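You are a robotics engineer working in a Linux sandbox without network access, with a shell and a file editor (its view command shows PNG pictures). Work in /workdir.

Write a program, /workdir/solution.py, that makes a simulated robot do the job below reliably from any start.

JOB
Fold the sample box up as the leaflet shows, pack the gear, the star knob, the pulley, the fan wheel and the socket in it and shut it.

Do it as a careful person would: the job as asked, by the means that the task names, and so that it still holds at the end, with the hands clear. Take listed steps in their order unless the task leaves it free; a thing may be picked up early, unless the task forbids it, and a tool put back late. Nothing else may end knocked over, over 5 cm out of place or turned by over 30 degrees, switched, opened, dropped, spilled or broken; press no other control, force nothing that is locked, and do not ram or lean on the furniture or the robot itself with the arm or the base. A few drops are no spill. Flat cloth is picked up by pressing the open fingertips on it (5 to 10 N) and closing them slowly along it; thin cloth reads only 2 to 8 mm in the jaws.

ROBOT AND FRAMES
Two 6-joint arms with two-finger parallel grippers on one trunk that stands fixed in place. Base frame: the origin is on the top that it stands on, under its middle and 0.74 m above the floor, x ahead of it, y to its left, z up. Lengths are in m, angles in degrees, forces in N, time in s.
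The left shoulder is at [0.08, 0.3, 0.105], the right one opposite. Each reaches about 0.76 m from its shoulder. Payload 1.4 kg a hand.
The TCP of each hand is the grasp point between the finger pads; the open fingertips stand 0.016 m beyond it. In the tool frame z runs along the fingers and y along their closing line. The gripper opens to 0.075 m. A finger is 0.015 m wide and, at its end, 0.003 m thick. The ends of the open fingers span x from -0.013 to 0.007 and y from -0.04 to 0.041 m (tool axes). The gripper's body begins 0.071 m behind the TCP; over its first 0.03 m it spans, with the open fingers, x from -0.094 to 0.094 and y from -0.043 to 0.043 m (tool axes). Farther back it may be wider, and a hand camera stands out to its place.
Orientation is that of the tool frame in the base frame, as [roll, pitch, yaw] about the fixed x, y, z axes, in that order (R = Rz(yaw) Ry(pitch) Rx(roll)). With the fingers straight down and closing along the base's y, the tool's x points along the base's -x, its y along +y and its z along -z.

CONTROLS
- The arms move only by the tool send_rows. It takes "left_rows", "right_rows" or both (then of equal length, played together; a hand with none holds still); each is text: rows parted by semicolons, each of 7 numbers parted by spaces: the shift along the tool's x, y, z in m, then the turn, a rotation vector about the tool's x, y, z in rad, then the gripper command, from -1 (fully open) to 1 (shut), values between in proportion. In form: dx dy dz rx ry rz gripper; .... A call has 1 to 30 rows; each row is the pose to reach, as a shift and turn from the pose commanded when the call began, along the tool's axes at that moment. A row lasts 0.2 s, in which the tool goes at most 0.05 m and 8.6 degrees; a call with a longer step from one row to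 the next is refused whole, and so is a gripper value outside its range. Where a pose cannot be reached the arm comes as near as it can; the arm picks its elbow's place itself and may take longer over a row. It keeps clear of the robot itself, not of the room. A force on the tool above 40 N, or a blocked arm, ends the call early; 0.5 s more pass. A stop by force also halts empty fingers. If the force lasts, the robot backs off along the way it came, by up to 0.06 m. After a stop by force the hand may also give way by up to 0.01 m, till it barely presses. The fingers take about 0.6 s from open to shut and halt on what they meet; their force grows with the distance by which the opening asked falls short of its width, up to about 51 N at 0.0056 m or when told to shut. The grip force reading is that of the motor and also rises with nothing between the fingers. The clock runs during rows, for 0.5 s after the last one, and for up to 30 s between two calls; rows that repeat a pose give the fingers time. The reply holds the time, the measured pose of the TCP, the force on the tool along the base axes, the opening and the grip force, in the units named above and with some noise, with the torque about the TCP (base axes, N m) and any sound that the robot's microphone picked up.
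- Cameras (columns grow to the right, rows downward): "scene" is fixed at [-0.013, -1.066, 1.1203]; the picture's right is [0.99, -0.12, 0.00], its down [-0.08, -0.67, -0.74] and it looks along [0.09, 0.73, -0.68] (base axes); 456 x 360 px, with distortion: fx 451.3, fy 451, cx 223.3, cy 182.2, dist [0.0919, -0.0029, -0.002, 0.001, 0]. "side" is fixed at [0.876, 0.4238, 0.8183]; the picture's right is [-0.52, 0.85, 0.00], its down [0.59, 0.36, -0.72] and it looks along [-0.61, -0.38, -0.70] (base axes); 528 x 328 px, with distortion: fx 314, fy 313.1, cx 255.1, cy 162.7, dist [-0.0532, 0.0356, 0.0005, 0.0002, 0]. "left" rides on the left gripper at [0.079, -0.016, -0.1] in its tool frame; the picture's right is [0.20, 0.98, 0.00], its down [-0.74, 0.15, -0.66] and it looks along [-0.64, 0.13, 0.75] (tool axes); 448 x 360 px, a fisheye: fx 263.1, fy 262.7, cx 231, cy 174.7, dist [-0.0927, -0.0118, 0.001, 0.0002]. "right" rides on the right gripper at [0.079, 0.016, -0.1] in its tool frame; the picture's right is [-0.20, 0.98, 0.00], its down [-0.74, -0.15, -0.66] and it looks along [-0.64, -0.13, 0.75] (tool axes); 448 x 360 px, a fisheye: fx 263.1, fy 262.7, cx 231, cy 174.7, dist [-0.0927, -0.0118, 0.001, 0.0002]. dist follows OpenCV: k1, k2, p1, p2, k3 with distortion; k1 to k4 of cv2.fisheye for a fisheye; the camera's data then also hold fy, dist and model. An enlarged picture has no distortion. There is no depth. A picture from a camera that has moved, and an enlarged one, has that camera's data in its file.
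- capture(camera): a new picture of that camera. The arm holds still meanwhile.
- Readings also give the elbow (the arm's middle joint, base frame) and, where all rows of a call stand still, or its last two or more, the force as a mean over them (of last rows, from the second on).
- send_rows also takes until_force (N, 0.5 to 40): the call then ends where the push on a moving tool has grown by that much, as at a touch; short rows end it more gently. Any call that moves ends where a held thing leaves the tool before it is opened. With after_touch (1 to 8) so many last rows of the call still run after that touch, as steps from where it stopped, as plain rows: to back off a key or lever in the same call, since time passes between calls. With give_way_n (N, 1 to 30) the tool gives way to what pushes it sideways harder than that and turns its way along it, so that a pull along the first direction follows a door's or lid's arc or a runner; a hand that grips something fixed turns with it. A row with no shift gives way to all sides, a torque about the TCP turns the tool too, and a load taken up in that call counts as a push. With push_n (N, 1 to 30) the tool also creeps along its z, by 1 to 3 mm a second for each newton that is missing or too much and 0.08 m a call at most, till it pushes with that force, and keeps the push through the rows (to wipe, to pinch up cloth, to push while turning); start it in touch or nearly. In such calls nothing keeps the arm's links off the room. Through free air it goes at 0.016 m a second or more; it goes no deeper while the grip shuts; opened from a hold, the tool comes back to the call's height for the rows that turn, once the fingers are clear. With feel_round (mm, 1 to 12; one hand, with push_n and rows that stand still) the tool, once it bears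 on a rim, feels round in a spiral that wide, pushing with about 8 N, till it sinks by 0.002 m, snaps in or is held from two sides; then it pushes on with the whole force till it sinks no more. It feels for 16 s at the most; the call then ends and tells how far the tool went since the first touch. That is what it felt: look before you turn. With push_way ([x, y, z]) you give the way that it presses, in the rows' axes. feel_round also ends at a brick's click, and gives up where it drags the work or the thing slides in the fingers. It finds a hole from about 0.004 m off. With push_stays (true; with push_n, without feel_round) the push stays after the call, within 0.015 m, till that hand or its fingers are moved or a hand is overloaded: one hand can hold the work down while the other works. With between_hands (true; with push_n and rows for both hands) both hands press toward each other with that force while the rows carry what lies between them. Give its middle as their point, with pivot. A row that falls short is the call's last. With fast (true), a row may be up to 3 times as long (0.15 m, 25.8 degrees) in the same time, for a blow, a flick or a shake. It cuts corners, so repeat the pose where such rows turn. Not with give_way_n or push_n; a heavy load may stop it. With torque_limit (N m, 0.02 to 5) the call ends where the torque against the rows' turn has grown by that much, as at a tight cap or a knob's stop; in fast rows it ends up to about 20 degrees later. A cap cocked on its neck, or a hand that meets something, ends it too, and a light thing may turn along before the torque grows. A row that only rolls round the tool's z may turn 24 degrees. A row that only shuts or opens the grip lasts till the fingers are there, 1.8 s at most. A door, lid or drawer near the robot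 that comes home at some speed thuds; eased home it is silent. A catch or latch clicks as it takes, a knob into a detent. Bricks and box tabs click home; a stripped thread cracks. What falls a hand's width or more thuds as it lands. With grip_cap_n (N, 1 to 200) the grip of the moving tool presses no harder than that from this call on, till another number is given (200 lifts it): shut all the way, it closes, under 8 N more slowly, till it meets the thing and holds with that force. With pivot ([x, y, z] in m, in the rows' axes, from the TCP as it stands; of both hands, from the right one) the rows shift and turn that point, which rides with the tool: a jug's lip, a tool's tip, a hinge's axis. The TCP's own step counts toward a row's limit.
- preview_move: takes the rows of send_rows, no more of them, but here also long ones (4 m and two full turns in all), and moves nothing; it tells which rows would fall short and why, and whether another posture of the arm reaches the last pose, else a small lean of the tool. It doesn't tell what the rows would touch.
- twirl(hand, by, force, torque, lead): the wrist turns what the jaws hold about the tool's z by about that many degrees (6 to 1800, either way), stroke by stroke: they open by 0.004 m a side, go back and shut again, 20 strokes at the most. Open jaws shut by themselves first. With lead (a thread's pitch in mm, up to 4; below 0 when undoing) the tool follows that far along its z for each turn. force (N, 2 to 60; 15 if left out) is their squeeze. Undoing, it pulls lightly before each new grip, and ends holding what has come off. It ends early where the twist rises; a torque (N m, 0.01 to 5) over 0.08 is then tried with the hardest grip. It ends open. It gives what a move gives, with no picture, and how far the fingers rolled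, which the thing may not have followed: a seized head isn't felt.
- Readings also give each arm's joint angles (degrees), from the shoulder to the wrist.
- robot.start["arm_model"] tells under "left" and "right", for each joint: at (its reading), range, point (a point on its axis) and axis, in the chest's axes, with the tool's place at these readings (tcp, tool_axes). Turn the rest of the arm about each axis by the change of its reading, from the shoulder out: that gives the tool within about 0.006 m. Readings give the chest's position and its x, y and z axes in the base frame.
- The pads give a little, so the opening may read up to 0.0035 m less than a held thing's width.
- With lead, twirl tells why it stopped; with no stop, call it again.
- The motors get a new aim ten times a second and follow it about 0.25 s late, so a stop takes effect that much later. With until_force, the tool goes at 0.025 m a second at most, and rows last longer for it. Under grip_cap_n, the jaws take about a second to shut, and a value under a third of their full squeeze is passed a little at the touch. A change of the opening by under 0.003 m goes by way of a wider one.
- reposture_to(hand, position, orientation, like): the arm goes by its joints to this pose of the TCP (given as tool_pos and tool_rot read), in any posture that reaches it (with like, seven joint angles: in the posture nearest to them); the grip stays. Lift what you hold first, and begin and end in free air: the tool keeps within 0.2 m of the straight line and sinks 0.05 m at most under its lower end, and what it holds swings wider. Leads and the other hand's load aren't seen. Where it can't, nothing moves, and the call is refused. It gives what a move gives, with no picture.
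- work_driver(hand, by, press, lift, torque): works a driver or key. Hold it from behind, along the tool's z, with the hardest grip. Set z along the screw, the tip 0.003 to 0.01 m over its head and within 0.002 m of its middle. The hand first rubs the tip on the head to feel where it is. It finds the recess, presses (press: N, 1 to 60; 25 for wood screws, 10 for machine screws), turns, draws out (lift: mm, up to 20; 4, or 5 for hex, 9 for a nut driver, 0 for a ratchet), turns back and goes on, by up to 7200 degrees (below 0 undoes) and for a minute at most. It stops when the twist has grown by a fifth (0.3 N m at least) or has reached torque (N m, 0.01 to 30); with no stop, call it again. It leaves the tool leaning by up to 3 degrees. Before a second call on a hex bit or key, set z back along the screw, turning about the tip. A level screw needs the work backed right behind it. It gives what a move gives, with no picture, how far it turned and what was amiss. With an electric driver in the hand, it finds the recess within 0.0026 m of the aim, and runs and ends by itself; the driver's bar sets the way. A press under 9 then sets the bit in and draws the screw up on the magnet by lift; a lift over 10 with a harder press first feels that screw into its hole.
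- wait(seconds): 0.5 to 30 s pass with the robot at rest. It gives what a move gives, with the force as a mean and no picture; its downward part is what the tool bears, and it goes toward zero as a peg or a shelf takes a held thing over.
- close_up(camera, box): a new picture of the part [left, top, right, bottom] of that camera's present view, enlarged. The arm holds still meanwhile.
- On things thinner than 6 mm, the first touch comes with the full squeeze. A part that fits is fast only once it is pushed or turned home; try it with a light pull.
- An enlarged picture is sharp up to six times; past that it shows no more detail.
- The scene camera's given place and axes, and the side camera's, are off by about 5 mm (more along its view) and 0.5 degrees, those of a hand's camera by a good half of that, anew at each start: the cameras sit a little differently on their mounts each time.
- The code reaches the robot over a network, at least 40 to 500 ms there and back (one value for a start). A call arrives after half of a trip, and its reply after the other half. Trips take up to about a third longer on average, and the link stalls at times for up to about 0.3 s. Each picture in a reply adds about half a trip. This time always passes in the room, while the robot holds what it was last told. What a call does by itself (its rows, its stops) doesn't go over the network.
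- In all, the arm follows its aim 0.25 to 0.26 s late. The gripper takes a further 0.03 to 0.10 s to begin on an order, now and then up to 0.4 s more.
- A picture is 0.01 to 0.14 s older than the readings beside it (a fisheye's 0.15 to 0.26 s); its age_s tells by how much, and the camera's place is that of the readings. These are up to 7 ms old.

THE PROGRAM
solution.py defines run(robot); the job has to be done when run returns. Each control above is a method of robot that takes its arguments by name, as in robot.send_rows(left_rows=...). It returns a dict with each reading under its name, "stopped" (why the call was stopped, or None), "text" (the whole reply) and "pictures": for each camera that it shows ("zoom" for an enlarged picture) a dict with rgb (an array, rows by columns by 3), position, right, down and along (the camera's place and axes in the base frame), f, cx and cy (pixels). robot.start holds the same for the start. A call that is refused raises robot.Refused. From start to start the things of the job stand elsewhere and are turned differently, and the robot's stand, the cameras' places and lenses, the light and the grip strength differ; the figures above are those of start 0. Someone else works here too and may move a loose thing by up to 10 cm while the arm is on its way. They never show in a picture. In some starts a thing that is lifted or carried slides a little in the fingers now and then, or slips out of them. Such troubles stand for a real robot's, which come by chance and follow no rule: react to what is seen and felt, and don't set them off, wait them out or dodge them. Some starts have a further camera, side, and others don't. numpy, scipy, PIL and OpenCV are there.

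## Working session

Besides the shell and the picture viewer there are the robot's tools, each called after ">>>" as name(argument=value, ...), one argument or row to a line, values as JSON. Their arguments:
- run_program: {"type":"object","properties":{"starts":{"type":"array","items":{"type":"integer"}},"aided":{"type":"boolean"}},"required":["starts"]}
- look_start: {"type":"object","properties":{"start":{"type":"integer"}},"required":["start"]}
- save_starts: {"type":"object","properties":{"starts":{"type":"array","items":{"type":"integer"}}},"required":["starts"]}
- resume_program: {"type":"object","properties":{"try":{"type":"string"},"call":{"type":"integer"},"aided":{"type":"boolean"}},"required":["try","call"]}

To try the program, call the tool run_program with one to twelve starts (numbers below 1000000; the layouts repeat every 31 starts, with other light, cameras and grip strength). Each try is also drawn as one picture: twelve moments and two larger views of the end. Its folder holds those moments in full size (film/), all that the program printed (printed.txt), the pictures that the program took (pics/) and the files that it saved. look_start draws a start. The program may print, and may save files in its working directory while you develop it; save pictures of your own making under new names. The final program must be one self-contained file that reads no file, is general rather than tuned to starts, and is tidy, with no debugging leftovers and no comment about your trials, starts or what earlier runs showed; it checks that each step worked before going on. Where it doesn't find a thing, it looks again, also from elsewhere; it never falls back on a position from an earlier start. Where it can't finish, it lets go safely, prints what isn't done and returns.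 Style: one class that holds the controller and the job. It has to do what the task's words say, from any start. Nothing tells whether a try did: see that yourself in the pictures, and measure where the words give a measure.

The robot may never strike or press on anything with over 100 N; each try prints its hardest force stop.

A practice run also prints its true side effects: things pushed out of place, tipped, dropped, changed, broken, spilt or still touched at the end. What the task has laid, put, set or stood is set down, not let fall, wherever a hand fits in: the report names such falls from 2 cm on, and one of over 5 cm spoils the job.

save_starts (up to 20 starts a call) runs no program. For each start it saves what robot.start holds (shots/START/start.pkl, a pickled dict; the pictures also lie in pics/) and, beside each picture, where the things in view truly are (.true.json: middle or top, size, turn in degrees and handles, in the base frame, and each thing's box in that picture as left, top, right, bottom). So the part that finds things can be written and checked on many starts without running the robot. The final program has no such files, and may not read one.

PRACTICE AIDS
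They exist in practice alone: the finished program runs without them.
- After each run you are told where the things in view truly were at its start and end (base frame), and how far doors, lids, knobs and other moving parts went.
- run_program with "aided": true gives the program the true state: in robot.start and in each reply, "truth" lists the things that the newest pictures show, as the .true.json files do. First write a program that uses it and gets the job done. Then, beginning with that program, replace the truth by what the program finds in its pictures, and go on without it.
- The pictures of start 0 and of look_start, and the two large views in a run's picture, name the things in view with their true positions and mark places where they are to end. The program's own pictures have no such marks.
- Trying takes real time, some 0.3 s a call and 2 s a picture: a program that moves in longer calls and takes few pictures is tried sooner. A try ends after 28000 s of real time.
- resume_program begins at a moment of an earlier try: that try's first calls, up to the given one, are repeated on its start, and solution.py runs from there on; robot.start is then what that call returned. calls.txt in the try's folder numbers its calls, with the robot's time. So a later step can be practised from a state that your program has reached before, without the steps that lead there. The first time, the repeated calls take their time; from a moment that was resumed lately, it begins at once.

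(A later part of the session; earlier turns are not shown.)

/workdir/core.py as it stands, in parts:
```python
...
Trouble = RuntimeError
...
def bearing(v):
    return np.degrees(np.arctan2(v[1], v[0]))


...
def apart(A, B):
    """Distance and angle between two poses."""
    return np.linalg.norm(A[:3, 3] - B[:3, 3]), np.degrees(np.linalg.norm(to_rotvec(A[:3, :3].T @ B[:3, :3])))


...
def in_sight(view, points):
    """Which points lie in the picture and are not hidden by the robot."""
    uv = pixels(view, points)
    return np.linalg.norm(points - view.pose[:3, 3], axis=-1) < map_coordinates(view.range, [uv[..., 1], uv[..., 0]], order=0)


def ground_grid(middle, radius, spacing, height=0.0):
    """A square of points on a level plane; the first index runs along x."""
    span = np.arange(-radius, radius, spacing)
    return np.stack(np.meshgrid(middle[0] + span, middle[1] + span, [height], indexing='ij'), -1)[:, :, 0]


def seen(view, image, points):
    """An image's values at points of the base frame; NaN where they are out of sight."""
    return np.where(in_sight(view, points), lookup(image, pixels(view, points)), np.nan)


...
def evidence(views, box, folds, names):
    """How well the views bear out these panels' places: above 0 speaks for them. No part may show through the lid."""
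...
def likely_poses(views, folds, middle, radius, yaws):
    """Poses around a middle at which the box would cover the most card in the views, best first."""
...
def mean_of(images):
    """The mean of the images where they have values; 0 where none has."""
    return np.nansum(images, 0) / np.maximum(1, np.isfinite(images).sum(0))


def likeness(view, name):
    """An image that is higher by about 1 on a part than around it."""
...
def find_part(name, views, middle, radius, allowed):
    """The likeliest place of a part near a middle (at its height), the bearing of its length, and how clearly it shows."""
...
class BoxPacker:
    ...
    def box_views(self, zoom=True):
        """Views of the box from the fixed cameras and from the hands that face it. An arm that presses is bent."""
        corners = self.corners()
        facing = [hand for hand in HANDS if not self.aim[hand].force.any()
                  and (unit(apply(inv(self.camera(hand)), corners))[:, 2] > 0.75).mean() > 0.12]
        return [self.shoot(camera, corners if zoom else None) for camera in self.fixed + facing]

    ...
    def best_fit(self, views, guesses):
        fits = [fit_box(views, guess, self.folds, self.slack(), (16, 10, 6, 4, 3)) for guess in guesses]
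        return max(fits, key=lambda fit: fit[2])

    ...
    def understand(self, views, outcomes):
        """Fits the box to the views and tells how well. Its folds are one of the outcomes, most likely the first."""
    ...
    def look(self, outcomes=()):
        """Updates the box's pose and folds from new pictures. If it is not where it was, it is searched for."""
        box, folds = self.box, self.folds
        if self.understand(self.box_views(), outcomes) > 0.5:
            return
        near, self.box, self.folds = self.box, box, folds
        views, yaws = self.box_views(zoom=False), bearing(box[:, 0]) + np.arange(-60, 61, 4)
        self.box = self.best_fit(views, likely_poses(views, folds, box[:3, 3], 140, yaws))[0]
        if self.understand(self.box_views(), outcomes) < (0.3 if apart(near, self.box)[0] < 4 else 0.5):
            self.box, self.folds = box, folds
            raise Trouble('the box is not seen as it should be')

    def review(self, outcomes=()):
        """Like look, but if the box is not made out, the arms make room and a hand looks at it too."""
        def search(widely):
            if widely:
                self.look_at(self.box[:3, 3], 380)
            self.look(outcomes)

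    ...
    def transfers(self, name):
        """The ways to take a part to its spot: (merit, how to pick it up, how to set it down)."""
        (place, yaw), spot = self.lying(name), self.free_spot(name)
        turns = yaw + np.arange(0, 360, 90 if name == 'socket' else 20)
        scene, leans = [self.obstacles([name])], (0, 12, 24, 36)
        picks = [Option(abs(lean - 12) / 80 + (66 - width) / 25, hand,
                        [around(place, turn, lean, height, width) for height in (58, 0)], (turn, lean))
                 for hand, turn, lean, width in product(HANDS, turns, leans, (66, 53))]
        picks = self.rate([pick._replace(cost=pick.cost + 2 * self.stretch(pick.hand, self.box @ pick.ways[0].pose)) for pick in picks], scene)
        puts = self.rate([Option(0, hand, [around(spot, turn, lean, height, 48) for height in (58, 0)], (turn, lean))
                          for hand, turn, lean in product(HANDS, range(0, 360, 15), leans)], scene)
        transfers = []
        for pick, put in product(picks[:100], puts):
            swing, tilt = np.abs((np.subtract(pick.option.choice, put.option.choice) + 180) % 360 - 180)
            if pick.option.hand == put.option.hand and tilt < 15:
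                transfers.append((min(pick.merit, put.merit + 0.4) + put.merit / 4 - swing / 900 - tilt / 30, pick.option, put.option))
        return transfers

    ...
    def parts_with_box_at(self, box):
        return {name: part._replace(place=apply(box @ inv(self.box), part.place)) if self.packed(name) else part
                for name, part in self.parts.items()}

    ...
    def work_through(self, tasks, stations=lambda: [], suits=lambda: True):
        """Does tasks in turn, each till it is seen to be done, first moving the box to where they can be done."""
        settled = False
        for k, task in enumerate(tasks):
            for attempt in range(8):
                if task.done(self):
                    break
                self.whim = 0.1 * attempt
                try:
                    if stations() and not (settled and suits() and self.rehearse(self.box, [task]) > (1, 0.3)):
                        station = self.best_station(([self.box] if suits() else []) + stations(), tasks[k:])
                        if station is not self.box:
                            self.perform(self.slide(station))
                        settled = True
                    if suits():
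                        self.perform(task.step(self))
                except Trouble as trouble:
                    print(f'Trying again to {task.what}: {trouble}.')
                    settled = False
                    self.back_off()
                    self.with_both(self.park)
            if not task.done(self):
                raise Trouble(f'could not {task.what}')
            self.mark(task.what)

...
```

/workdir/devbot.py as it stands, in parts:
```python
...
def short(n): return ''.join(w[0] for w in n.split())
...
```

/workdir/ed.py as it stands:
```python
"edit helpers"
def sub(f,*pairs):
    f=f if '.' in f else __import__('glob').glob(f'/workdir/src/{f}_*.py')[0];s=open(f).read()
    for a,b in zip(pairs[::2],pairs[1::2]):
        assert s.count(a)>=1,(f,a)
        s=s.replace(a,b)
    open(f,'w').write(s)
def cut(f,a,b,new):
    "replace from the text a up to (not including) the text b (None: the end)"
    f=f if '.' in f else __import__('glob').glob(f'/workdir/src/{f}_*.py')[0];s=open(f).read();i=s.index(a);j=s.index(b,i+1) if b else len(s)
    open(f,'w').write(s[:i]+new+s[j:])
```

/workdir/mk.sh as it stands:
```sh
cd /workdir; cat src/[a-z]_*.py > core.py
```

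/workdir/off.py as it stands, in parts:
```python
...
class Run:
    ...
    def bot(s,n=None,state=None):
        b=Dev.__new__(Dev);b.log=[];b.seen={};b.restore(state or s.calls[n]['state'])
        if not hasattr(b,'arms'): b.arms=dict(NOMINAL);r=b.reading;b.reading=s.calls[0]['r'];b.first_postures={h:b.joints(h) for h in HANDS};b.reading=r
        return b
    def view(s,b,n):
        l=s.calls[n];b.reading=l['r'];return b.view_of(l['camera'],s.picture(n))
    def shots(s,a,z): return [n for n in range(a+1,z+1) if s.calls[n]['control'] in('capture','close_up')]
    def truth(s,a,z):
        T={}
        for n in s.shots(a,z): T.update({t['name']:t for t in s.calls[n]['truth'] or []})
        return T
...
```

View /tmp/a.png

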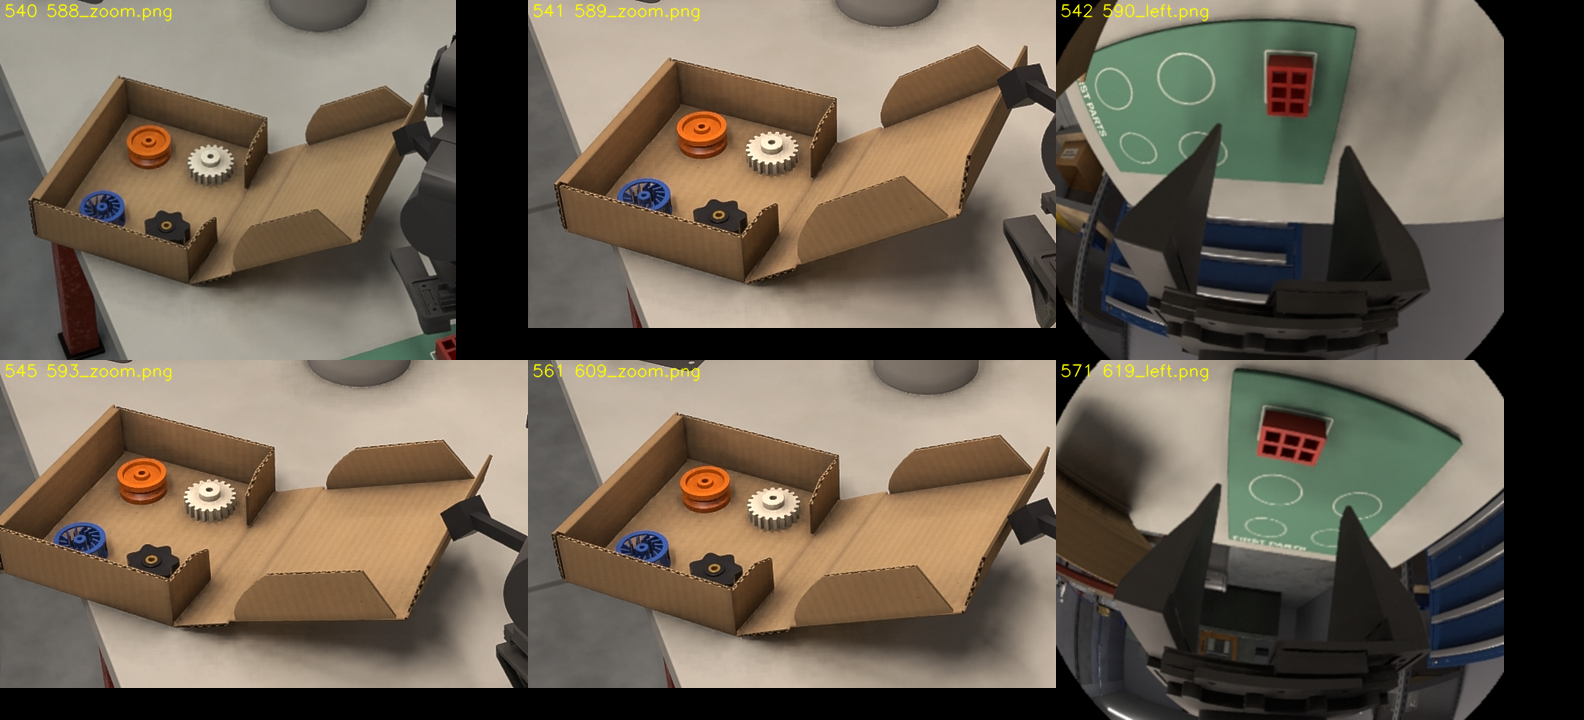

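```bash
cd /workdir; cat > e2.py <<'EOF'
from ed import *
sub('f',"for height in (58, 0)], (turn, lean))","for height in (58, 29, 0)], (turn, lean))")
sub('g',"for attempt in range(8):","for attempt in range(12):","self.whim = 0.1 * attempt","self.whim = min(0.7, 0.1 * attempt)")
sub('d','''        box, folds = self.box, self.folds
        if self.understand(self.box_views(), outcomes) > 0.5:
            return
        near, self.box, self.folds = self.box, box, folds
        views, yaws = self.box_views(zoom=False), bearing(box[:, 0]) + np.arange(-60, 61, 4)
        self.box = self.best_fit(views, likely_poses(views, folds, box[:3, 3], 140, yaws))[0]
        if self.understand(self.box_views(), outcomes) < (0.3 if apart(near, self.box)[0] < 4 else 0.5):
            self.box, self.folds = box, folds
            raise Trouble('the box is not seen as it should be')
''','''        box, folds = self.box, self.folds
        if self.understand(self.box_views(), outcomes) <= 0.5:
            near, self.box, self.folds = self.box, box, folds
            views, yaws = self.box_views(zoom=False), bearing(box[:, 0]) + np.arange(-60, 61, 4)
            self.box = self.best_fit(views, likely_poses(views, folds, box[:3, 3], 140, yaws))[0]
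            if self.understand(self.box_views(), outcomes) < (0.3 if apart(near, self.box)[0] < 4 else 0.5):
                self.box, self.folds = box, folds
                raise Trouble('the box is not seen as it should be')
        found, self.box = self.box, box
        self.parts, self.box = self.parts_with_box_at(found), found
''')
EOF
python3 e2.py; sh mk.sh; cat > t73.py <<'EOF'
from off import *
import re
def ang(image,near):
    gx,gy=np.gradient(gaussian_filter(image,0.7));g=(gx+1j*gy)[near];return np.degrees(np.angle((g**4/(np.abs(g)**2+1e-9)).sum()))/4
E=[];F=[]
for d in sorted(glob.glob('runs/05[5-9]_*')):
    L=open(d+'/dev.txt').read().split('\n');R=Run(d[5:])
    for l in L:
        m=re.match(r'(\d+) (spot (socket|fan wheel) |calibration)',l)
        if not m: continue
        n=int(m[1])
        if m[2]=='calibration':
            n=int(re.search(r'MARK (\d+) survey','\n'.join(L))[1]);ns=R.shots(int(m[1]),n)
        else: ns=[n]
        if not ns or any(R.calls[k]['control'] not in('capture','close_up') for k in ns): continue
        t=R.truth(ns[0]-1,n).get('socket')
        if not t or t['tilt']>5: continue
        try: b=R.bot(n);vs=[R.view(b,k) for k in ns]
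        except Exception as e: continue
        p=np.r_[np.array(t['centre'][:2])*1e3,t['foot_top_z'][0]*1e3]
        if not any(in_sight(v,(p+18*Z)[None])[0] for v in vs): continue
        part,c=find_part('socket',vs,p,20,lambda g:1)
        grid=ground_grid(part.place,45,1.5,p[2]+16.2);near=np.linalg.norm((grid-part.place)[...,:2],axis=-1)<29
        li=mean_of([seen(v,likeness(v,'socket'),grid) for v in vs]);red=mean_of([seen(v,np.exp(v.colour[...,0])*likeness(v,'socket'),grid) for v in vs])
        e=[(a-t['yaw']+45)%90-45 for a in (part.yaw,ang(li,near),ang(red,near))];(F if len(ns)>1 else E).append(e)
        if max(map(abs,e))>8: print(d[5:],n,m[2],np.array(e))
for X_ in (E,F): print(len(X_),np.percentile(np.abs(X_),[50,90,100],axis=0))
EOF
python3 t73.py | tail -40; cat /tmp/mock.txt | grep -v station | tail -12
```

```text
055_start11 597 spot fan wheel  [26 -19.0 -19.0]
055_start118 46 calibration [-17.6 0.3 0.5]
055_start120 517 spot fan wheel  [-14.9 -4.4 0.2]
055_start120 528 spot fan wheel  [29 13.1 12.2]
055_start120 535 spot socket  [-12.2 1.3 1.1]
055_start14 546 spot socket  [15.8 1.0 0.6]
055_start18 532 spot fan wheel  [-9.9 -2.5 -3.5]
055_start18 549 spot socket  [37 -2.5 -3.2]
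055_start3 526 spot fan wheel  [-16.9 -6.1 -5.2]
055_start4 521 spot fan wheel  [-10.3 -1.5 -0.7]
055_start4 538 spot socket  [25 1.0 0.5]
055_start94 46 calibration [-8.6 -1.5 -0.2]
056_start10 46 calibration [-9.9 -0.6 -1.1]
056_start10 545 spot fan wheel  [27 15.1 13.2]
056_start10 562 spot socket  [10.8 0.1 -0.8]
056_start118 46 calibration [-18.9 0.7 0.7]
056_start16 615 spot fan wheel  [-2.0 43 43]
056_start19 584 spot fan wheel  [-28 6.9 5.9]Traceback (most recent call last):
  File "/workdir/t73.py", line 13, in <module>
    n=int(re.search(r'MARK (\d+) survey','\n'.join(L))[1]);ns=R.shots(int(m[1]),n)
          ~~~~~~~~~~~~~~~~~~~~~~~~~~~~~~~~~~~~~~~~~~~~^^^
TypeError: 'NoneType' object is not subscriptable
```

```bash
cd /workdir; cat > t74.py <<'EOF'
from off import *
for d in sorted(glob.glob('runs/05[89]_*')):
    R=Run(d[5:]);out=[]
    for rec in R.looks:
        a=rec['a']
        if not a or len(a[0])!=14 or len(a[0][0])!=1: continue
        name=list(a[0][0])[0]
        if 'lid' not in name or name not in rec['folds']: continue
        b=R.bot(state=rec['state']);ns=R.shots(rec['n'],rec['last'])[:3]
        cams=[];vs=[]
        for n in ns:
            if R.calls[n]['camera'] in cams: break
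            cams.append(R.calls[n]['camera']);r=b.reading;vs.append(R.view(b,n));b.reading=r
        box,folds=b.box,dict(b.folds);res=[]
        for top in (34,67):
            b.box,b.folds=box,dict(folds);BoxPacker.understand(b,vs,a[0][:2]+[{name:x} for x in range(0,top,3)]);res.append(b.folds[name])
        out.append('%s %d:%d/%d'%(short(name),rec['folds'][name],*res))
    print(d[5:],' '.join(out),flush=True)
EOF
time python3 t74.py
```

```text
058_start0 llw 31:27/27 rlw 31:32/32 lf 31:32/32
058_start13 llw 30:27/27 rlw 30:23/23 lf 26:27/27
058_start20 llw 29:23/23 rlw 27:22/22 lf 48:43/48
058_start21 llw 31:24/24 rlw 31:19/19 lf 24:21/64
058_start22 llw 34:28/28 rlw 33:25/25 lf 31:27/27
058_start23 llw 27:26/26 rlw 30:26/26 lf 5:0/0 lf 58:0/57 lf 73:22/72
058_start24 llw 26:24/24 rlw 29:27/27 lf 26:26/26
058_start25 llw 55:22/22 rlw 31:26/26 lf 27:23/23
058_start27 llw 28:23/23 rlw 0:-2/-2 rlw 56:38/58 lf 31:28/28
058_start29 llw 30:27/27 rlw 34:33/33 lf 29:26/26
058_start30 llw 34:32/32 rlw 29:26/26 lf 31:25/25
058_start7 
059_start0 llw 30:26/26 rlw 32:33/33 lf 31:33/33
059_start12 llw 30:27/27 rlw 32:32/32 lf 30:26/26
059_start13 llw 25:21/21 rlw 26:21/21 lf 35:36/63
059_start18 llw 28:25/25 rlw 28:25/25 lf 26:21/21
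059_start2 llw 33:28/28 rlw 54:34/55 lf 75:23/74
059_start21 llw 31:27/27 rlw 29:18/18 lf 23:22/22
059_start23 llw 31:27/27 rlw 30:26/26 lf 32:23/23
059_start26 llw 30:29/29 rlw 26:22/22 lf 55:34/58 lf 56:27/60
059_start28 llw 29:28/28 rlw 32:28/28 lf 29:30/30
059_start29 llw 31:25/25 rlw 32:32/32 lf 29:25/25
059_start5 llw 29:26/26 rlw 31:26/26 lf 25:29/29
059_start7 llw 30:26/26 rlw 31:29/29 lf 27:27/27
real	0m26.560s
user	0m25.602s
sys	0m0.287s
```

```bash
cd /workdir; sed -i 's/            n=int(re.search/            if "MARK" not in "".join(L): continue\n            n=int(re.search/' t73.py; python3 t73.py | tail -32 & cat > t75.py <<'EOF'
from off import *
for d in ['058_start20','058_start21','058_start23','059_start13','059_start2','059_start26','059_start0','059_start23']:
    R=Run(d)
    for rec in R.looks:
        a=rec['a']
        if not a or len(a[0])!=14 or list(a[0][0])!=['lid flap'] or 'lid flap' not in rec['folds']: continue
        b=R.bot(state=rec['state']);ns=R.shots(rec['n'],rec['last'])[:3];cams=[];vs=[]
        for n in ns:
            if R.calls[n]['camera'] in cams: break
            cams.append(R.calls[n]['camera']);r=b.reading;vs.append(R.view(b,n));b.reading=r
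        BoxPacker.understand(b,vs,a[0])
        print(d,cams,rec['folds']['lid flap'],np.array([evidence(vs,b.box,{**b.folds,'lid flap':x},['lid flap']) for x in range(0,80,5)]).round())
EOF
python3 t75.py; wait;  cat /tmp/mock.txt | grep -v station | tail -12
```

```text
058_start20 ['scene', 'side', 'left'] 48.3 [-20 -17.0 -17.0 -17.0 -14.0 -11.0 -7.0 0.0 30 49 49 11.0 -19.0 -23 -24 -21]
058_start21 ['scene', 'side', 'left'] 24.7 [13.0 36 43 49 52 52 51 25 19.0 17.0 10.0 -4.0 -11.0 -24 -24 -23]
058_start23 ['scene', 'side', 'left'] 5.9 [33 31 26 14.0 12.0 11.0 10.0 -9.0 -11.0 -13.0 -15.0 -11.0 -5.0 -4.0 -5.0 -10.0]
058_start23 ['scene', 'side', 'left'] 58.9 [8.0 5.0 3.0 -19.0 -23 -23 -22 -20 -18.0 -14.0 5.0 41 46 30 33 -12.0]
058_start23 ['scene', 'side', 'left'] 73.9 [-23 -23 -24 -23 -23 -23 -23 -23 -22 -21 -19.0 -17.0 -13.0 -7.0 34 40]
059_start13 ['scene', 'side', 'left'] 35.8 [-37 -35 -29 -14.0 -11.0 7.0 35 42 45 33 4.0 2.0 -0.0 -4.0 -18.0 -22]
059_start2 ['scene', 'side', 'right'] 75.5 [-41 -41 -41 -40 -39 -38 -38 -36 -34 -33 -30 -27 -24 -19.0 3.0 36]
059_start26 ['scene', 'side', 'left'] 55.3 [-25 -26 -24 -29 -32 -30 -25 -17.0 -12.0 5.0 17.0 44 47 -4.0 -13.0 -21]
059_start26 ['scene', 'side', 'left'] 56.7 [-37 -38 -37 -36 -35 -35 -33 -31 -29 -20 -7.0 34 42 34 -9.0 -14.0]
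059_start0 ['scene', 'side', 'left'] 31.8 [-11.0 0.0 7.0 9.0 21 41 44 47 47 21 -2.0 -8.0 -10.0 -20 -24 -24]
059_start23 ['scene', 'side', 'left'] 32.6 [22 28 36 36 38 40 39 37 14.0 12.0 9.0 7.0 -0.0 -8.0 -12.0 -14.0]
056_start16 615 spot fan wheel  [-2.0 43 43]
056_start19 584 spot fan wheel  [-28 6.9 5.9]
056_start6 536 spot fan wheel  [-28 -6.9 -0.5]
056_start6 560 spot socket  [12.2 2.1 1.0]
056_start8 520 spot fan wheel  [-26 6.9 3.8]
058_start13 47 calibration [-8.4 -0.7 -1.0]
058_start20 511 spot fan wheel  [-26 -0.7 5.5]
058_start21 46 calibration [-11.1 -1.7 -0.7]
058_start23 46 calibration [-14.2 1.0 0.4]
058_start27 594 spot fan wheel  [-35 13.3 11.0]
058_start29 593 spot fan wheel  [-35 12.0 4.4]
058_start30 580 spot fan wheel  [-30 -19.0 -17.0]
059_start0 543 spot fan wheel  [-26 -2.7 1.2]
059_start12 531 spot fan wheel  [-26 -1.3 1.9]
059_start12 569 spot socket  [-12.8 -0.5 -1.1]
059_start13 561 spot fan wheel  [-18.0 22 22]
059_start13 574 spot fan wheel  [-12.6 -14.6 -13.5]
059_start18 46 calibration [-12.1 -2.1 -2.2]
059_start2 691 spot fan wheel  [19.9 13.3 11.5]
059_start21 46 calibration [-9.2 -1.3 -0.7]
059_start21 571 spot socket  [26 -0.2 -0.6]
059_start23 36 calibration [-19.6 1.6 0.9]
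059_start23 540 spot fan wheel  [-23 -4.5 -1.5]
059_start23 560 spot socket  [24 0.8 1.2]
059_start29 583 spot fan wheel  [-30 1.1 3.8]
059_start5 584 spot socket  [-18.2 2.7 3.0]
114 [[3.8 1.3 1.3]
 [26 6.9 5.4]
 [37 43 43]]
46 [[3.5 0.9 0.9]
 [11.6 2.1 2.2]
 [19.6 4.7 4.4]]
  plan bw m1.01: l (np.float64(-139.0), 0) 
== MARK 264 pack the pulley t=718 cpu=61
  plan bw m0.89: l (np.float64(141.0), 24) 
== MARK 272 pack the fan wheel t=740 cpu=61
  plan bw m1.22: l (np.float64(91.0), 12) 
== MARK 280 pack the socket t=759 cpu=61
  plan bw l lf m0.90: l (-1, 15, 0) | r (-1, 0, 0) [0.0 -72]
  holder r z 27.8 lean 39 F [0.2 -0.2 -0.8]
== MARK 305 shut the lid t=814 cpu=62
DONE
end t 820 calls 296 pics 482 cpu 62
DONE after shut the lid
```

```bash
cd /workdir; ls; wc -l src/*; grep -n "def find_part" -A75 src/b_see.py
```

```text
__pycache__
build.py
cal1.pkl
core.py
core_v2.py
dev.py
devbot.py
e1.py
e2.py
ed.py
edges.pkl
final.py
gaps.pkl
mk
mk.sh
mock.py
mont.py
off.py
old
pic.py
pics
pv.py
runs
shots
sight.pkl
sight2.pkl
sol_dropper.py
solution.py
src
src_v1
src_v2
src_v3
src_v4
src_v5
src_v6
src_v7
start0
t10.py
t11.py
t12.py
t13.py
t14.py
t15.py
t16.py
t17.py
t18.py
t19.py
t20.py
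t21.py
t22.py
t23.py
t30.py
t31.py
t40.py
t41.py
t42.py
t43.py
t44.py
t45.py
t46.py
t47.py
t48.py
t49.py
t50.py
t51.py
t52.py
t53.py
t54.py
t60.py
t61.py
t62.py
t63.py
t64.py
t65.py
t66.py
t67.py
t68.py
t7.py
t70.py
t71.py
t72.py
t73.py
t74.py
t75.py
t8.py
t9.py
v
vis.py
   358 src/a_geo.py
   345 src/b_see.py
   403 src/c_ctl.py
   226 src/d_look.py
   405 src/e_fold.py
   131 src/f_pack.py
   164 src/g_job.py
  2032 total
308:def find_part(name, views, middle, radius, allowed):
309-    """The likeliest place of a part near a middle (at its height), the bearing of its length, and how clearly it shows."""
310-    spacing = max(1.5, radius / 90)
311-    grid = ground_grid(middle, radius + 40, spacing, middle[2] + PART_HEIGHT * (0.7 if name == 'star knob' else 0.9))
312-    images, scores = [seen(view, likeness(view, name), grid) for view in views], []
313-
314-    def patch_mean(image, size):
315-        disc = cv2.getStructuringElement(cv2.MORPH_ELLIPSE, (2 * round(size / spacing) + 1,) * 2).astype(np.float32)
316-        total, count = (cv2.filter2D(np.float32(part), -1, disc, borderType=cv2.BORDER_CONSTANT)
317-                        for part in (np.nan_to_num(image), np.isfinite(image)))
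318-        return np.where(count > 0.8 * disc.sum(), total / np.maximum(count, 1), np.nan)
319-
320-    for image in images:
321-        ring = [np.roll(patch_mean(image, 5), np.int32(np.round(30 / spacing * heading(a)[:2])), (0, 1)) for a in range(0, 360, 45)]
322-        ring = np.sort(np.nan_to_num(ring, nan=-np.inf), 0)
323-        scores.append(np.where(np.isfinite(ring[2]), patch_mean(image, 19) - ring[-2], np.nan))
324-    score = mean_of(scores) * (np.hypot(*np.moveaxis(grid - middle, -1, 0)[:2]) < radius) * allowed(grid)
325-    top = grid[np.unravel_index(score.argmax(), score.shape)]
326-    near = np.linalg.norm(grid - top, axis=-1) < 29
327-    image = mean_of(images)[near]
328-    weights = ramp(image, *np.percentile(image, (25, 75)) + (0, 1e-6)) > 0.5
329-    points = grid[near][weights | ~weights.any()][:, :2]
330-    return Part(np.r_[points.mean(0), middle[2]], bearing(np.linalg.eigh(np.cov(points.T))[1][:, 1])), score.max()
331-
332-
333-def find_gear(views, middle, radius, allowed):
334-    """Like find_part for the gear, which is as pale as the table: it is known by the dark hole in its hub."""
335-    def ring(image, size):
336-        return [np.roll(image, np.int32(np.round(size * heading(a)[:2])), (0, 1)) for a in range(0, 360, 30)]
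337-
338-    grid, scores = ground_grid(middle, radius + 15, 1, middle[2] + PART_HEIGHT), []
339-    for view in views:
340-        shade, tint = (seen(view, image, grid) for image in (view.shade, np.ptp(view.colour, axis=-1)))
341-        face = np.median(ring(shade, 12), 0)
342-        pale = ramp(np.max(ring(tint, 5) + ring(tint, 11), 0), 0.42, 0.3) * ramp(face - np.percentile(view.shade, 90), -0.8, -0.5)
343-        scores.append(2 * pale * (np.min(ring(shade, 4.5) + [face], 0) - shade))
344-    score = mean_of(scores) * (np.hypot(*np.moveaxis(grid - middle, -1, 0)[:2]) < radius) * allowed(grid)
345-    return Part(np.r_[grid[np.unravel_index(score.argmax(), score.shape)][:2], middle[2]], 0.0), score.max()
```

```bash
cd /workdir; cat src/d_look.py
```

```text
    # ------------------------------------------------------------ looking

    def camera(self, name):
        return self.eye(name, self.joints(name) if name in HANDS else None, self.arms, self.mounts)

    @staticmethod
    def eye(camera, q, arms, mounts):
        return mounts[camera] if q is None else forward(arms[camera], q) @ mounts[camera]

    def view_of(self, camera, picture):
        balls = [FIXED_BALLS]
        for hand in HANDS:
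            arm = np.c_[self.bulk(hand)[0], RADII + 3]
            balls += [arm if hand != camera else arm[(BALLS[:, 0] < 3) | (BALLS[:, 3] > -90)], self.finger_balls(hand)]
        return make_view(picture, self.camera(camera), self.greys[camera], np.vstack(balls))

    def shoot(self, camera, points=None):
        """A new view. That of a fixed camera is enlarged around the points, if there are any."""
        if camera in HANDS or points is None:
            return self.view_of(camera, self.call('capture', camera=camera)['pictures'][camera])
        lens = self.lenses[camera]
        size = np.array(lens['rgb'].shape[1::-1])
        uv = pixels(View(lens, self.mounts[camera], *[None] * 4), points)
        half = size / 2 * np.clip(((np.ptp(uv, axis=0) + 14) / size).max(), 1 / 6, 1)
        middle = np.clip((uv.min(0) + uv.max(0)) / 2, half, size - half)
        frame = [int(round(n)) for n in (*middle - half, *middle + half)]
        return self.view_of(camera, self.call('close_up', camera=camera, box=frame)['pictures']['zoom'])

    def corners(self):
        return np.vstack([apply(T, p.outline) for T, p in zip(placed(self.box, self.folds), PANELS.values())])

    def box_views(self, zoom=True):
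        """Views of the box from the fixed cameras and from the hands that face it. An arm that presses is bent."""
        corners = self.corners()
        facing = [hand for hand in HANDS if not self.aim[hand].force.any()
                  and (unit(apply(inv(self.camera(hand)), corners))[:, 2] > 0.75).mean() > 0.12]
        return [self.shoot(camera, corners if zoom else None) for camera in self.fixed + facing]

    def slack(self):
        """How far each fold may differ from what is believed."""
        slack = {name: 0.1 if abs(angle) < 3 or name in self.locked else 3 for name, angle in self.folds.items()}
        if self.folds['floor'] > 3:
            slack['back wall'] = 0.1
        return slack

    def best_fit(self, views, guesses):
        fits = [fit_box(views, guess, self.folds, self.slack(), (16, 10, 6, 4, 3)) for guess in guesses]
        return max(fits, key=lambda fit: fit[2])

    def persist(self, search):
        """Tries a search a few times; it is told whether to look from other places as well."""
        for attempt in range(4):
            try:
                return search(attempt > 0)
            except Trouble as trouble:
                if attempt == 3:
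                    raise
                print(f'Looking again: {trouble}.')
                self.whim += 0.15
                self.back_off()
                self.with_both(self.park)

    def survey(self):
        """Finds the flat blank and calibrates on it, then finds the table's edge, the board and the parts."""
        views = self.persist(self.find_box)
        self.outward, self.edge = find_table_edge(views, self.box)
        close = self.persist(lambda widely: self.locate_board(self.look_around() if widely else views))
        middle = np.r_[self.board.mean(0), BOARD_HEIGHT]
        self.parts = {name: find_part(name, close, middle, 150, partial(self.may_lie, name))[0] for name in SPOTS}

    def look_around(self):
        return [self.look_at(WORK_MIDDLE + y * Y, 400) for y in (-150, 100, 350)] + [self.shoot(camera) for camera in self.fixed]

    def find_box(self, widely):
        """Finds the flat blank and calibrates on it. Gives the views that served for that."""
        self.with_both(self.park)
        self.box = find_blank(self.look_around() if widely else [self.shoot(camera) for camera in self.fixed])
        self.with_both(self.park)
        shots = self.photograph_blank()
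        self.calibrate(shots)
        return [view._replace(pose=self.eye(camera, q, self.arms, self.mounts)) for camera, q, view in shots]

    def locate_board(self, views):
        """Finds the board in the views and then in closer ones, which it gives."""
        corners = np.c_[find_board(views), np.full(4, BOARD_HEIGHT)]
        close = [self.look_at(corners.mean(0))] + [self.shoot(camera, corners) for camera in self.fixed]
        self.board = find_board(close)
        return close

    def viewpoint(self, hand, target, lean, slant, roll, distance):
        """The hand's pose that shows a point past the fingers."""
        out = unit((target - FOOT[hand]) * (1, 1, 0))
        R = tool((0, 0, 0), out * lean + cross(Z, out) * slant * SIGN[hand] - Z, -out)[:3, :3] @ spin(2, np.radians(roll * SIGN[hand]))
        return pose(R, target - R @ (np.array([79, 0, -116]) + unit((-0.36, 0, 0.93)) * distance))

    def look_at(self, target, distance=320):
        """A view of a point of the base frame from the hand that gets there best."""
        options = [Option(abs(lean) / 3 + abs(roll) / 300 + nearer / 400 + np.linalg.norm(target - FOOT[hand]) / 1000, hand,
                          [Way(inv(self.box) @ self.viewpoint(hand, target, lean, 0, roll, distance - nearer), OPEN)], None)
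                   for hand, lean, roll, nearer in product(HANDS, (-0.2, 0, 0.25, 0.5, 0.8), (0, 45, -45, 90, -90), (0, 60))]
        option = self.alone(options, [self.obstacles()], {}).work
        self.let_go()
        self.clear_away(OTHER[option.hand], option)
        self.approach(option.hand, option.ways[0])
        return self.shoot(option.hand)

    def photograph_blank(self):
        """Shots (camera, its arm's joint angles, view) of the flat blank from postures that differ widely."""
        shots = []
        for hand in HANDS:
            goals = [self.viewpoint(hand, apply(self.box, (0, y, 0)), *posture) for y, *posture in product(
                (-40, 40), (0, 0.3, 0.6, 0.9), (-0.6, -0.3, 0, 0.3, 0.6), range(-100, 101, 40), (230, 270, 320))]
            q = inverse(self.arms[hand], np.array(goals))
            q = q[(self.comfort(hand, q, OPEN, self.obstacles()) > 0.5) & (np.array(goals)[:, 2, 3] > 55)]
            heights = forward(self.arms[hand], q)[:, 2, 3]
            chosen = [self.joints(hand)]
            for _ in range(8 if len(q) else 0):
                chosen.append(q[(cdist(q, chosen).min(1) - heights / 200).argmax()])
            for posture in sorted(chosen[1:], key=lambda q: q[5]):
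                if self.route(hand, posture, OPEN).freedom > 0.3:
                    with suppress(Trouble):
                        self.travel(hand, forward(self.arms[hand], posture), OPEN)
                        shots.append((hand, self.joints(hand), self.shoot(hand)))
            self.park(hand)
        margin = np.vstack([self.corners() + 40 * heading(a) for a in (0, 90, 180, 270)])
        return shots + [(camera, None, self.shoot(camera, points)) for camera in self.fixed for points in (margin, None)]

    def sightings(self, shots):
        """Where the shots show the blank and the fingers: (camera, joint angles, thing, its pose in the camera, weights)."""
        def weights(information, *least):
            spread = inv(information + np.diag(np.repeat([1e-3, 10], 3))) + np.diag(np.repeat(least, 3) ** 2)
            return np.linalg.cholesky(inv(spread)).T

        sightings = []
        for camera, q, view in shots:
            guesses = likely_poses([view], self.folds, self.box[:3, 3], 64, bearing(self.box[:, 0]) + np.arange(-9, 10, 3))
            fits = [fit_outline(view, blank_edges, guess, (16, 12, 9, 6, 4, 3, 3)) for guess in guesses[:2] + [self.box]]
            blank, information, count = max(fits, key=lambda fit: fit[2])
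            if count > 35:
                sightings.append((camera, q, 'blank', inv(view.pose) @ blank, weights(information / 4, 0.6, 0.003 if camera in HANDS else 0.015)))
        for hand in HANDS:
            views = [view for camera, _, view in shots if camera == hand]
            if views:
                light = np.max([cv2.GaussianBlur(np.float32(view.picture['rgb']).mean(-1), (0, 0), 0.6) for view in views], 0)
                view = views[0]._replace(pose=self.mounts[hand], card=-light / np.median(light))
                fingers, information, count = fit_outline(view, finger_edges, np.eye(4), (7, 5, 3, 2, 2))
                if count > 28:
                    sightings.append((hand, np.zeros(6), 'fingers', inv(view.pose) @ fingers, weights(information * 2, 0.3, 0.002)))
        return sightings

    def calibrate(self, shots):
        """Fits the arms, the cameras' mounts and the blank's pose to the shots.

        An arm's joints have offsets, and its foot is shifted and tilted; the errors about cancel at its first posture.
        """
        sightings, cameras = self.sightings(shots), list(self.mounts)
        doubt = np.concatenate([[0.005, 0.012, 0.01, 0.06, 0.04, 0.06, 15, 8, 8, 0.006, 0.005, 0.002] * 2, [20, 20, 3]]
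                               + [np.array([5, 5, 9, 0.009, 0.009, 0.009]) * (0.4 if camera in HANDS else 1) for camera in cameras])

        def unpack(x):
            arms = {hand: Arm(SIGN[hand], NOMINAL[hand].foot @ nudge(v[6:] + FOOT_TILT), v[:6])
                    for hand, v in zip(HANDS, x[:24].reshape(2, 12))}
            mounts = {camera: self.mounts[camera] @ nudge(v) for camera, v in zip(cameras, x[27:].reshape(-1, 6))}
            return arms, self.box @ flat_pose(*x[24:27]), mounts

        def misses(scaled):
            arms, box, mounts = unpack(scaled * doubt)
            rows = [scaled] + [((forward(arms[hand], q) - forward(NOMINAL[hand], q)) @ TIP_TO_TCP)[:3, 3] / 2
                               for hand, q in self.first_postures.items()]
            for camera, q, thing, sighted, weights in sightings:
                miss = inv(self.eye(camera, q, arms, mounts) @ sighted) @ box if thing == 'blank' else inv(mounts[camera] @ sighted)
                rows.append(weights @ np.r_[miss[:3, 3], to_rotvec(miss[:3, :3])])
            return np.concatenate(rows)

        fit = least_squares(misses, np.zeros(len(doubt)), loss='soft_l1', f_scale=3, max_nfev=12)
        fit = least_squares(misses, fit.x, loss='cauchy', f_scale=2.5, max_nfev=12)
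        misfits = np.linalg.norm(fit.fun[len(doubt) + 6:].reshape(-1, 6), axis=1)
        agreeing = [sighting[0] for sighting, misfit in zip(sightings, misfits) if misfit < 7]
        self.note(f'calibration {len(shots)} {misfits} prior {np.linalg.norm(fit.x):.1f} {np.abs(fit.x).max():.1f}')
        fixed = [camera for camera in self.fixed if camera in agreeing]
        if not fixed or min(map(agreeing.count, HANDS)) < 4 or len(agreeing) < 0.7 * len(sightings) or np.abs(fit.x).max() > 7:
            raise Trouble('the pictures of the flat box do not agree')
        self.fixed, (self.arms, self.box, self.mounts) = fixed, unpack(fit.x * doubt)
        for hand in HANDS:
            self.aim[hand] = self.aim[hand]._replace(pose=forward(self.arms[hand], inverse(NOMINAL[hand], self.commanded[hand])))

    def understand(self, views, outcomes):
        """Fits the box to the views and tells how well. Its folds are one of the outcomes, most likely the first."""
        unsure, expected = outcomes[0] if outcomes else {}, self.folds
        movers = [name for name, swings in zip(NAMES, SWINGS[:, np.isin(NAMES, list(unsure))]) if swings.any()]

        def likelihood(outcome):
            surprise = max(abs(outcome[name] - angle) for name, angle in unsure.items())
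            return evidence(views, box, {**folds, **outcome}, movers) - min(6, surprise / 3)

        for _ in range(3):
            box, folds, _ = fit_box(views, self.box, self.folds, {**self.slack(), **dict.fromkeys(unsure, 0.1)})
            self.folds = {**expected, **max(outcomes, key=likelihood)} if unsure else expected
            before = self.box
            self.box, self.folds, share = fit_box(views, box, self.folds, self.slack(), (4, 3, 3))
            if apart(before, self.box)[0] < 5:
                break
        return share

    def look(self, outcomes=()):
        """Updates the box's pose and folds from new pictures. If it is not where it was, it is searched for."""
        box, folds = self.box, self.folds
        if self.understand(self.box_views(), outcomes) <= 0.5:
            near, self.box, self.folds = self.box, box, folds
            views, yaws = self.box_views(zoom=False), bearing(box[:, 0]) + np.arange(-60, 61, 4)
            self.box = self.best_fit(views, likely_poses(views, folds, box[:3, 3], 140, yaws))[0]
            if self.understand(self.box_views(), outcomes) < (0.3 if apart(near, self.box)[0] < 4 else 0.5):
                self.box, self.folds = box, folds
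                raise Trouble('the box is not seen as it should be')
        found, self.box = self.box, box
        self.parts, self.box = self.parts_with_box_at(found), found

    def review(self, outcomes=()):
        """Like look, but if the box is not made out, the arms make room and a hand looks at it too."""
        def search(widely):
            if widely:
                self.look_at(self.box[:3, 3], 380)
            self.look(outcomes)

        self.persist(search)
```

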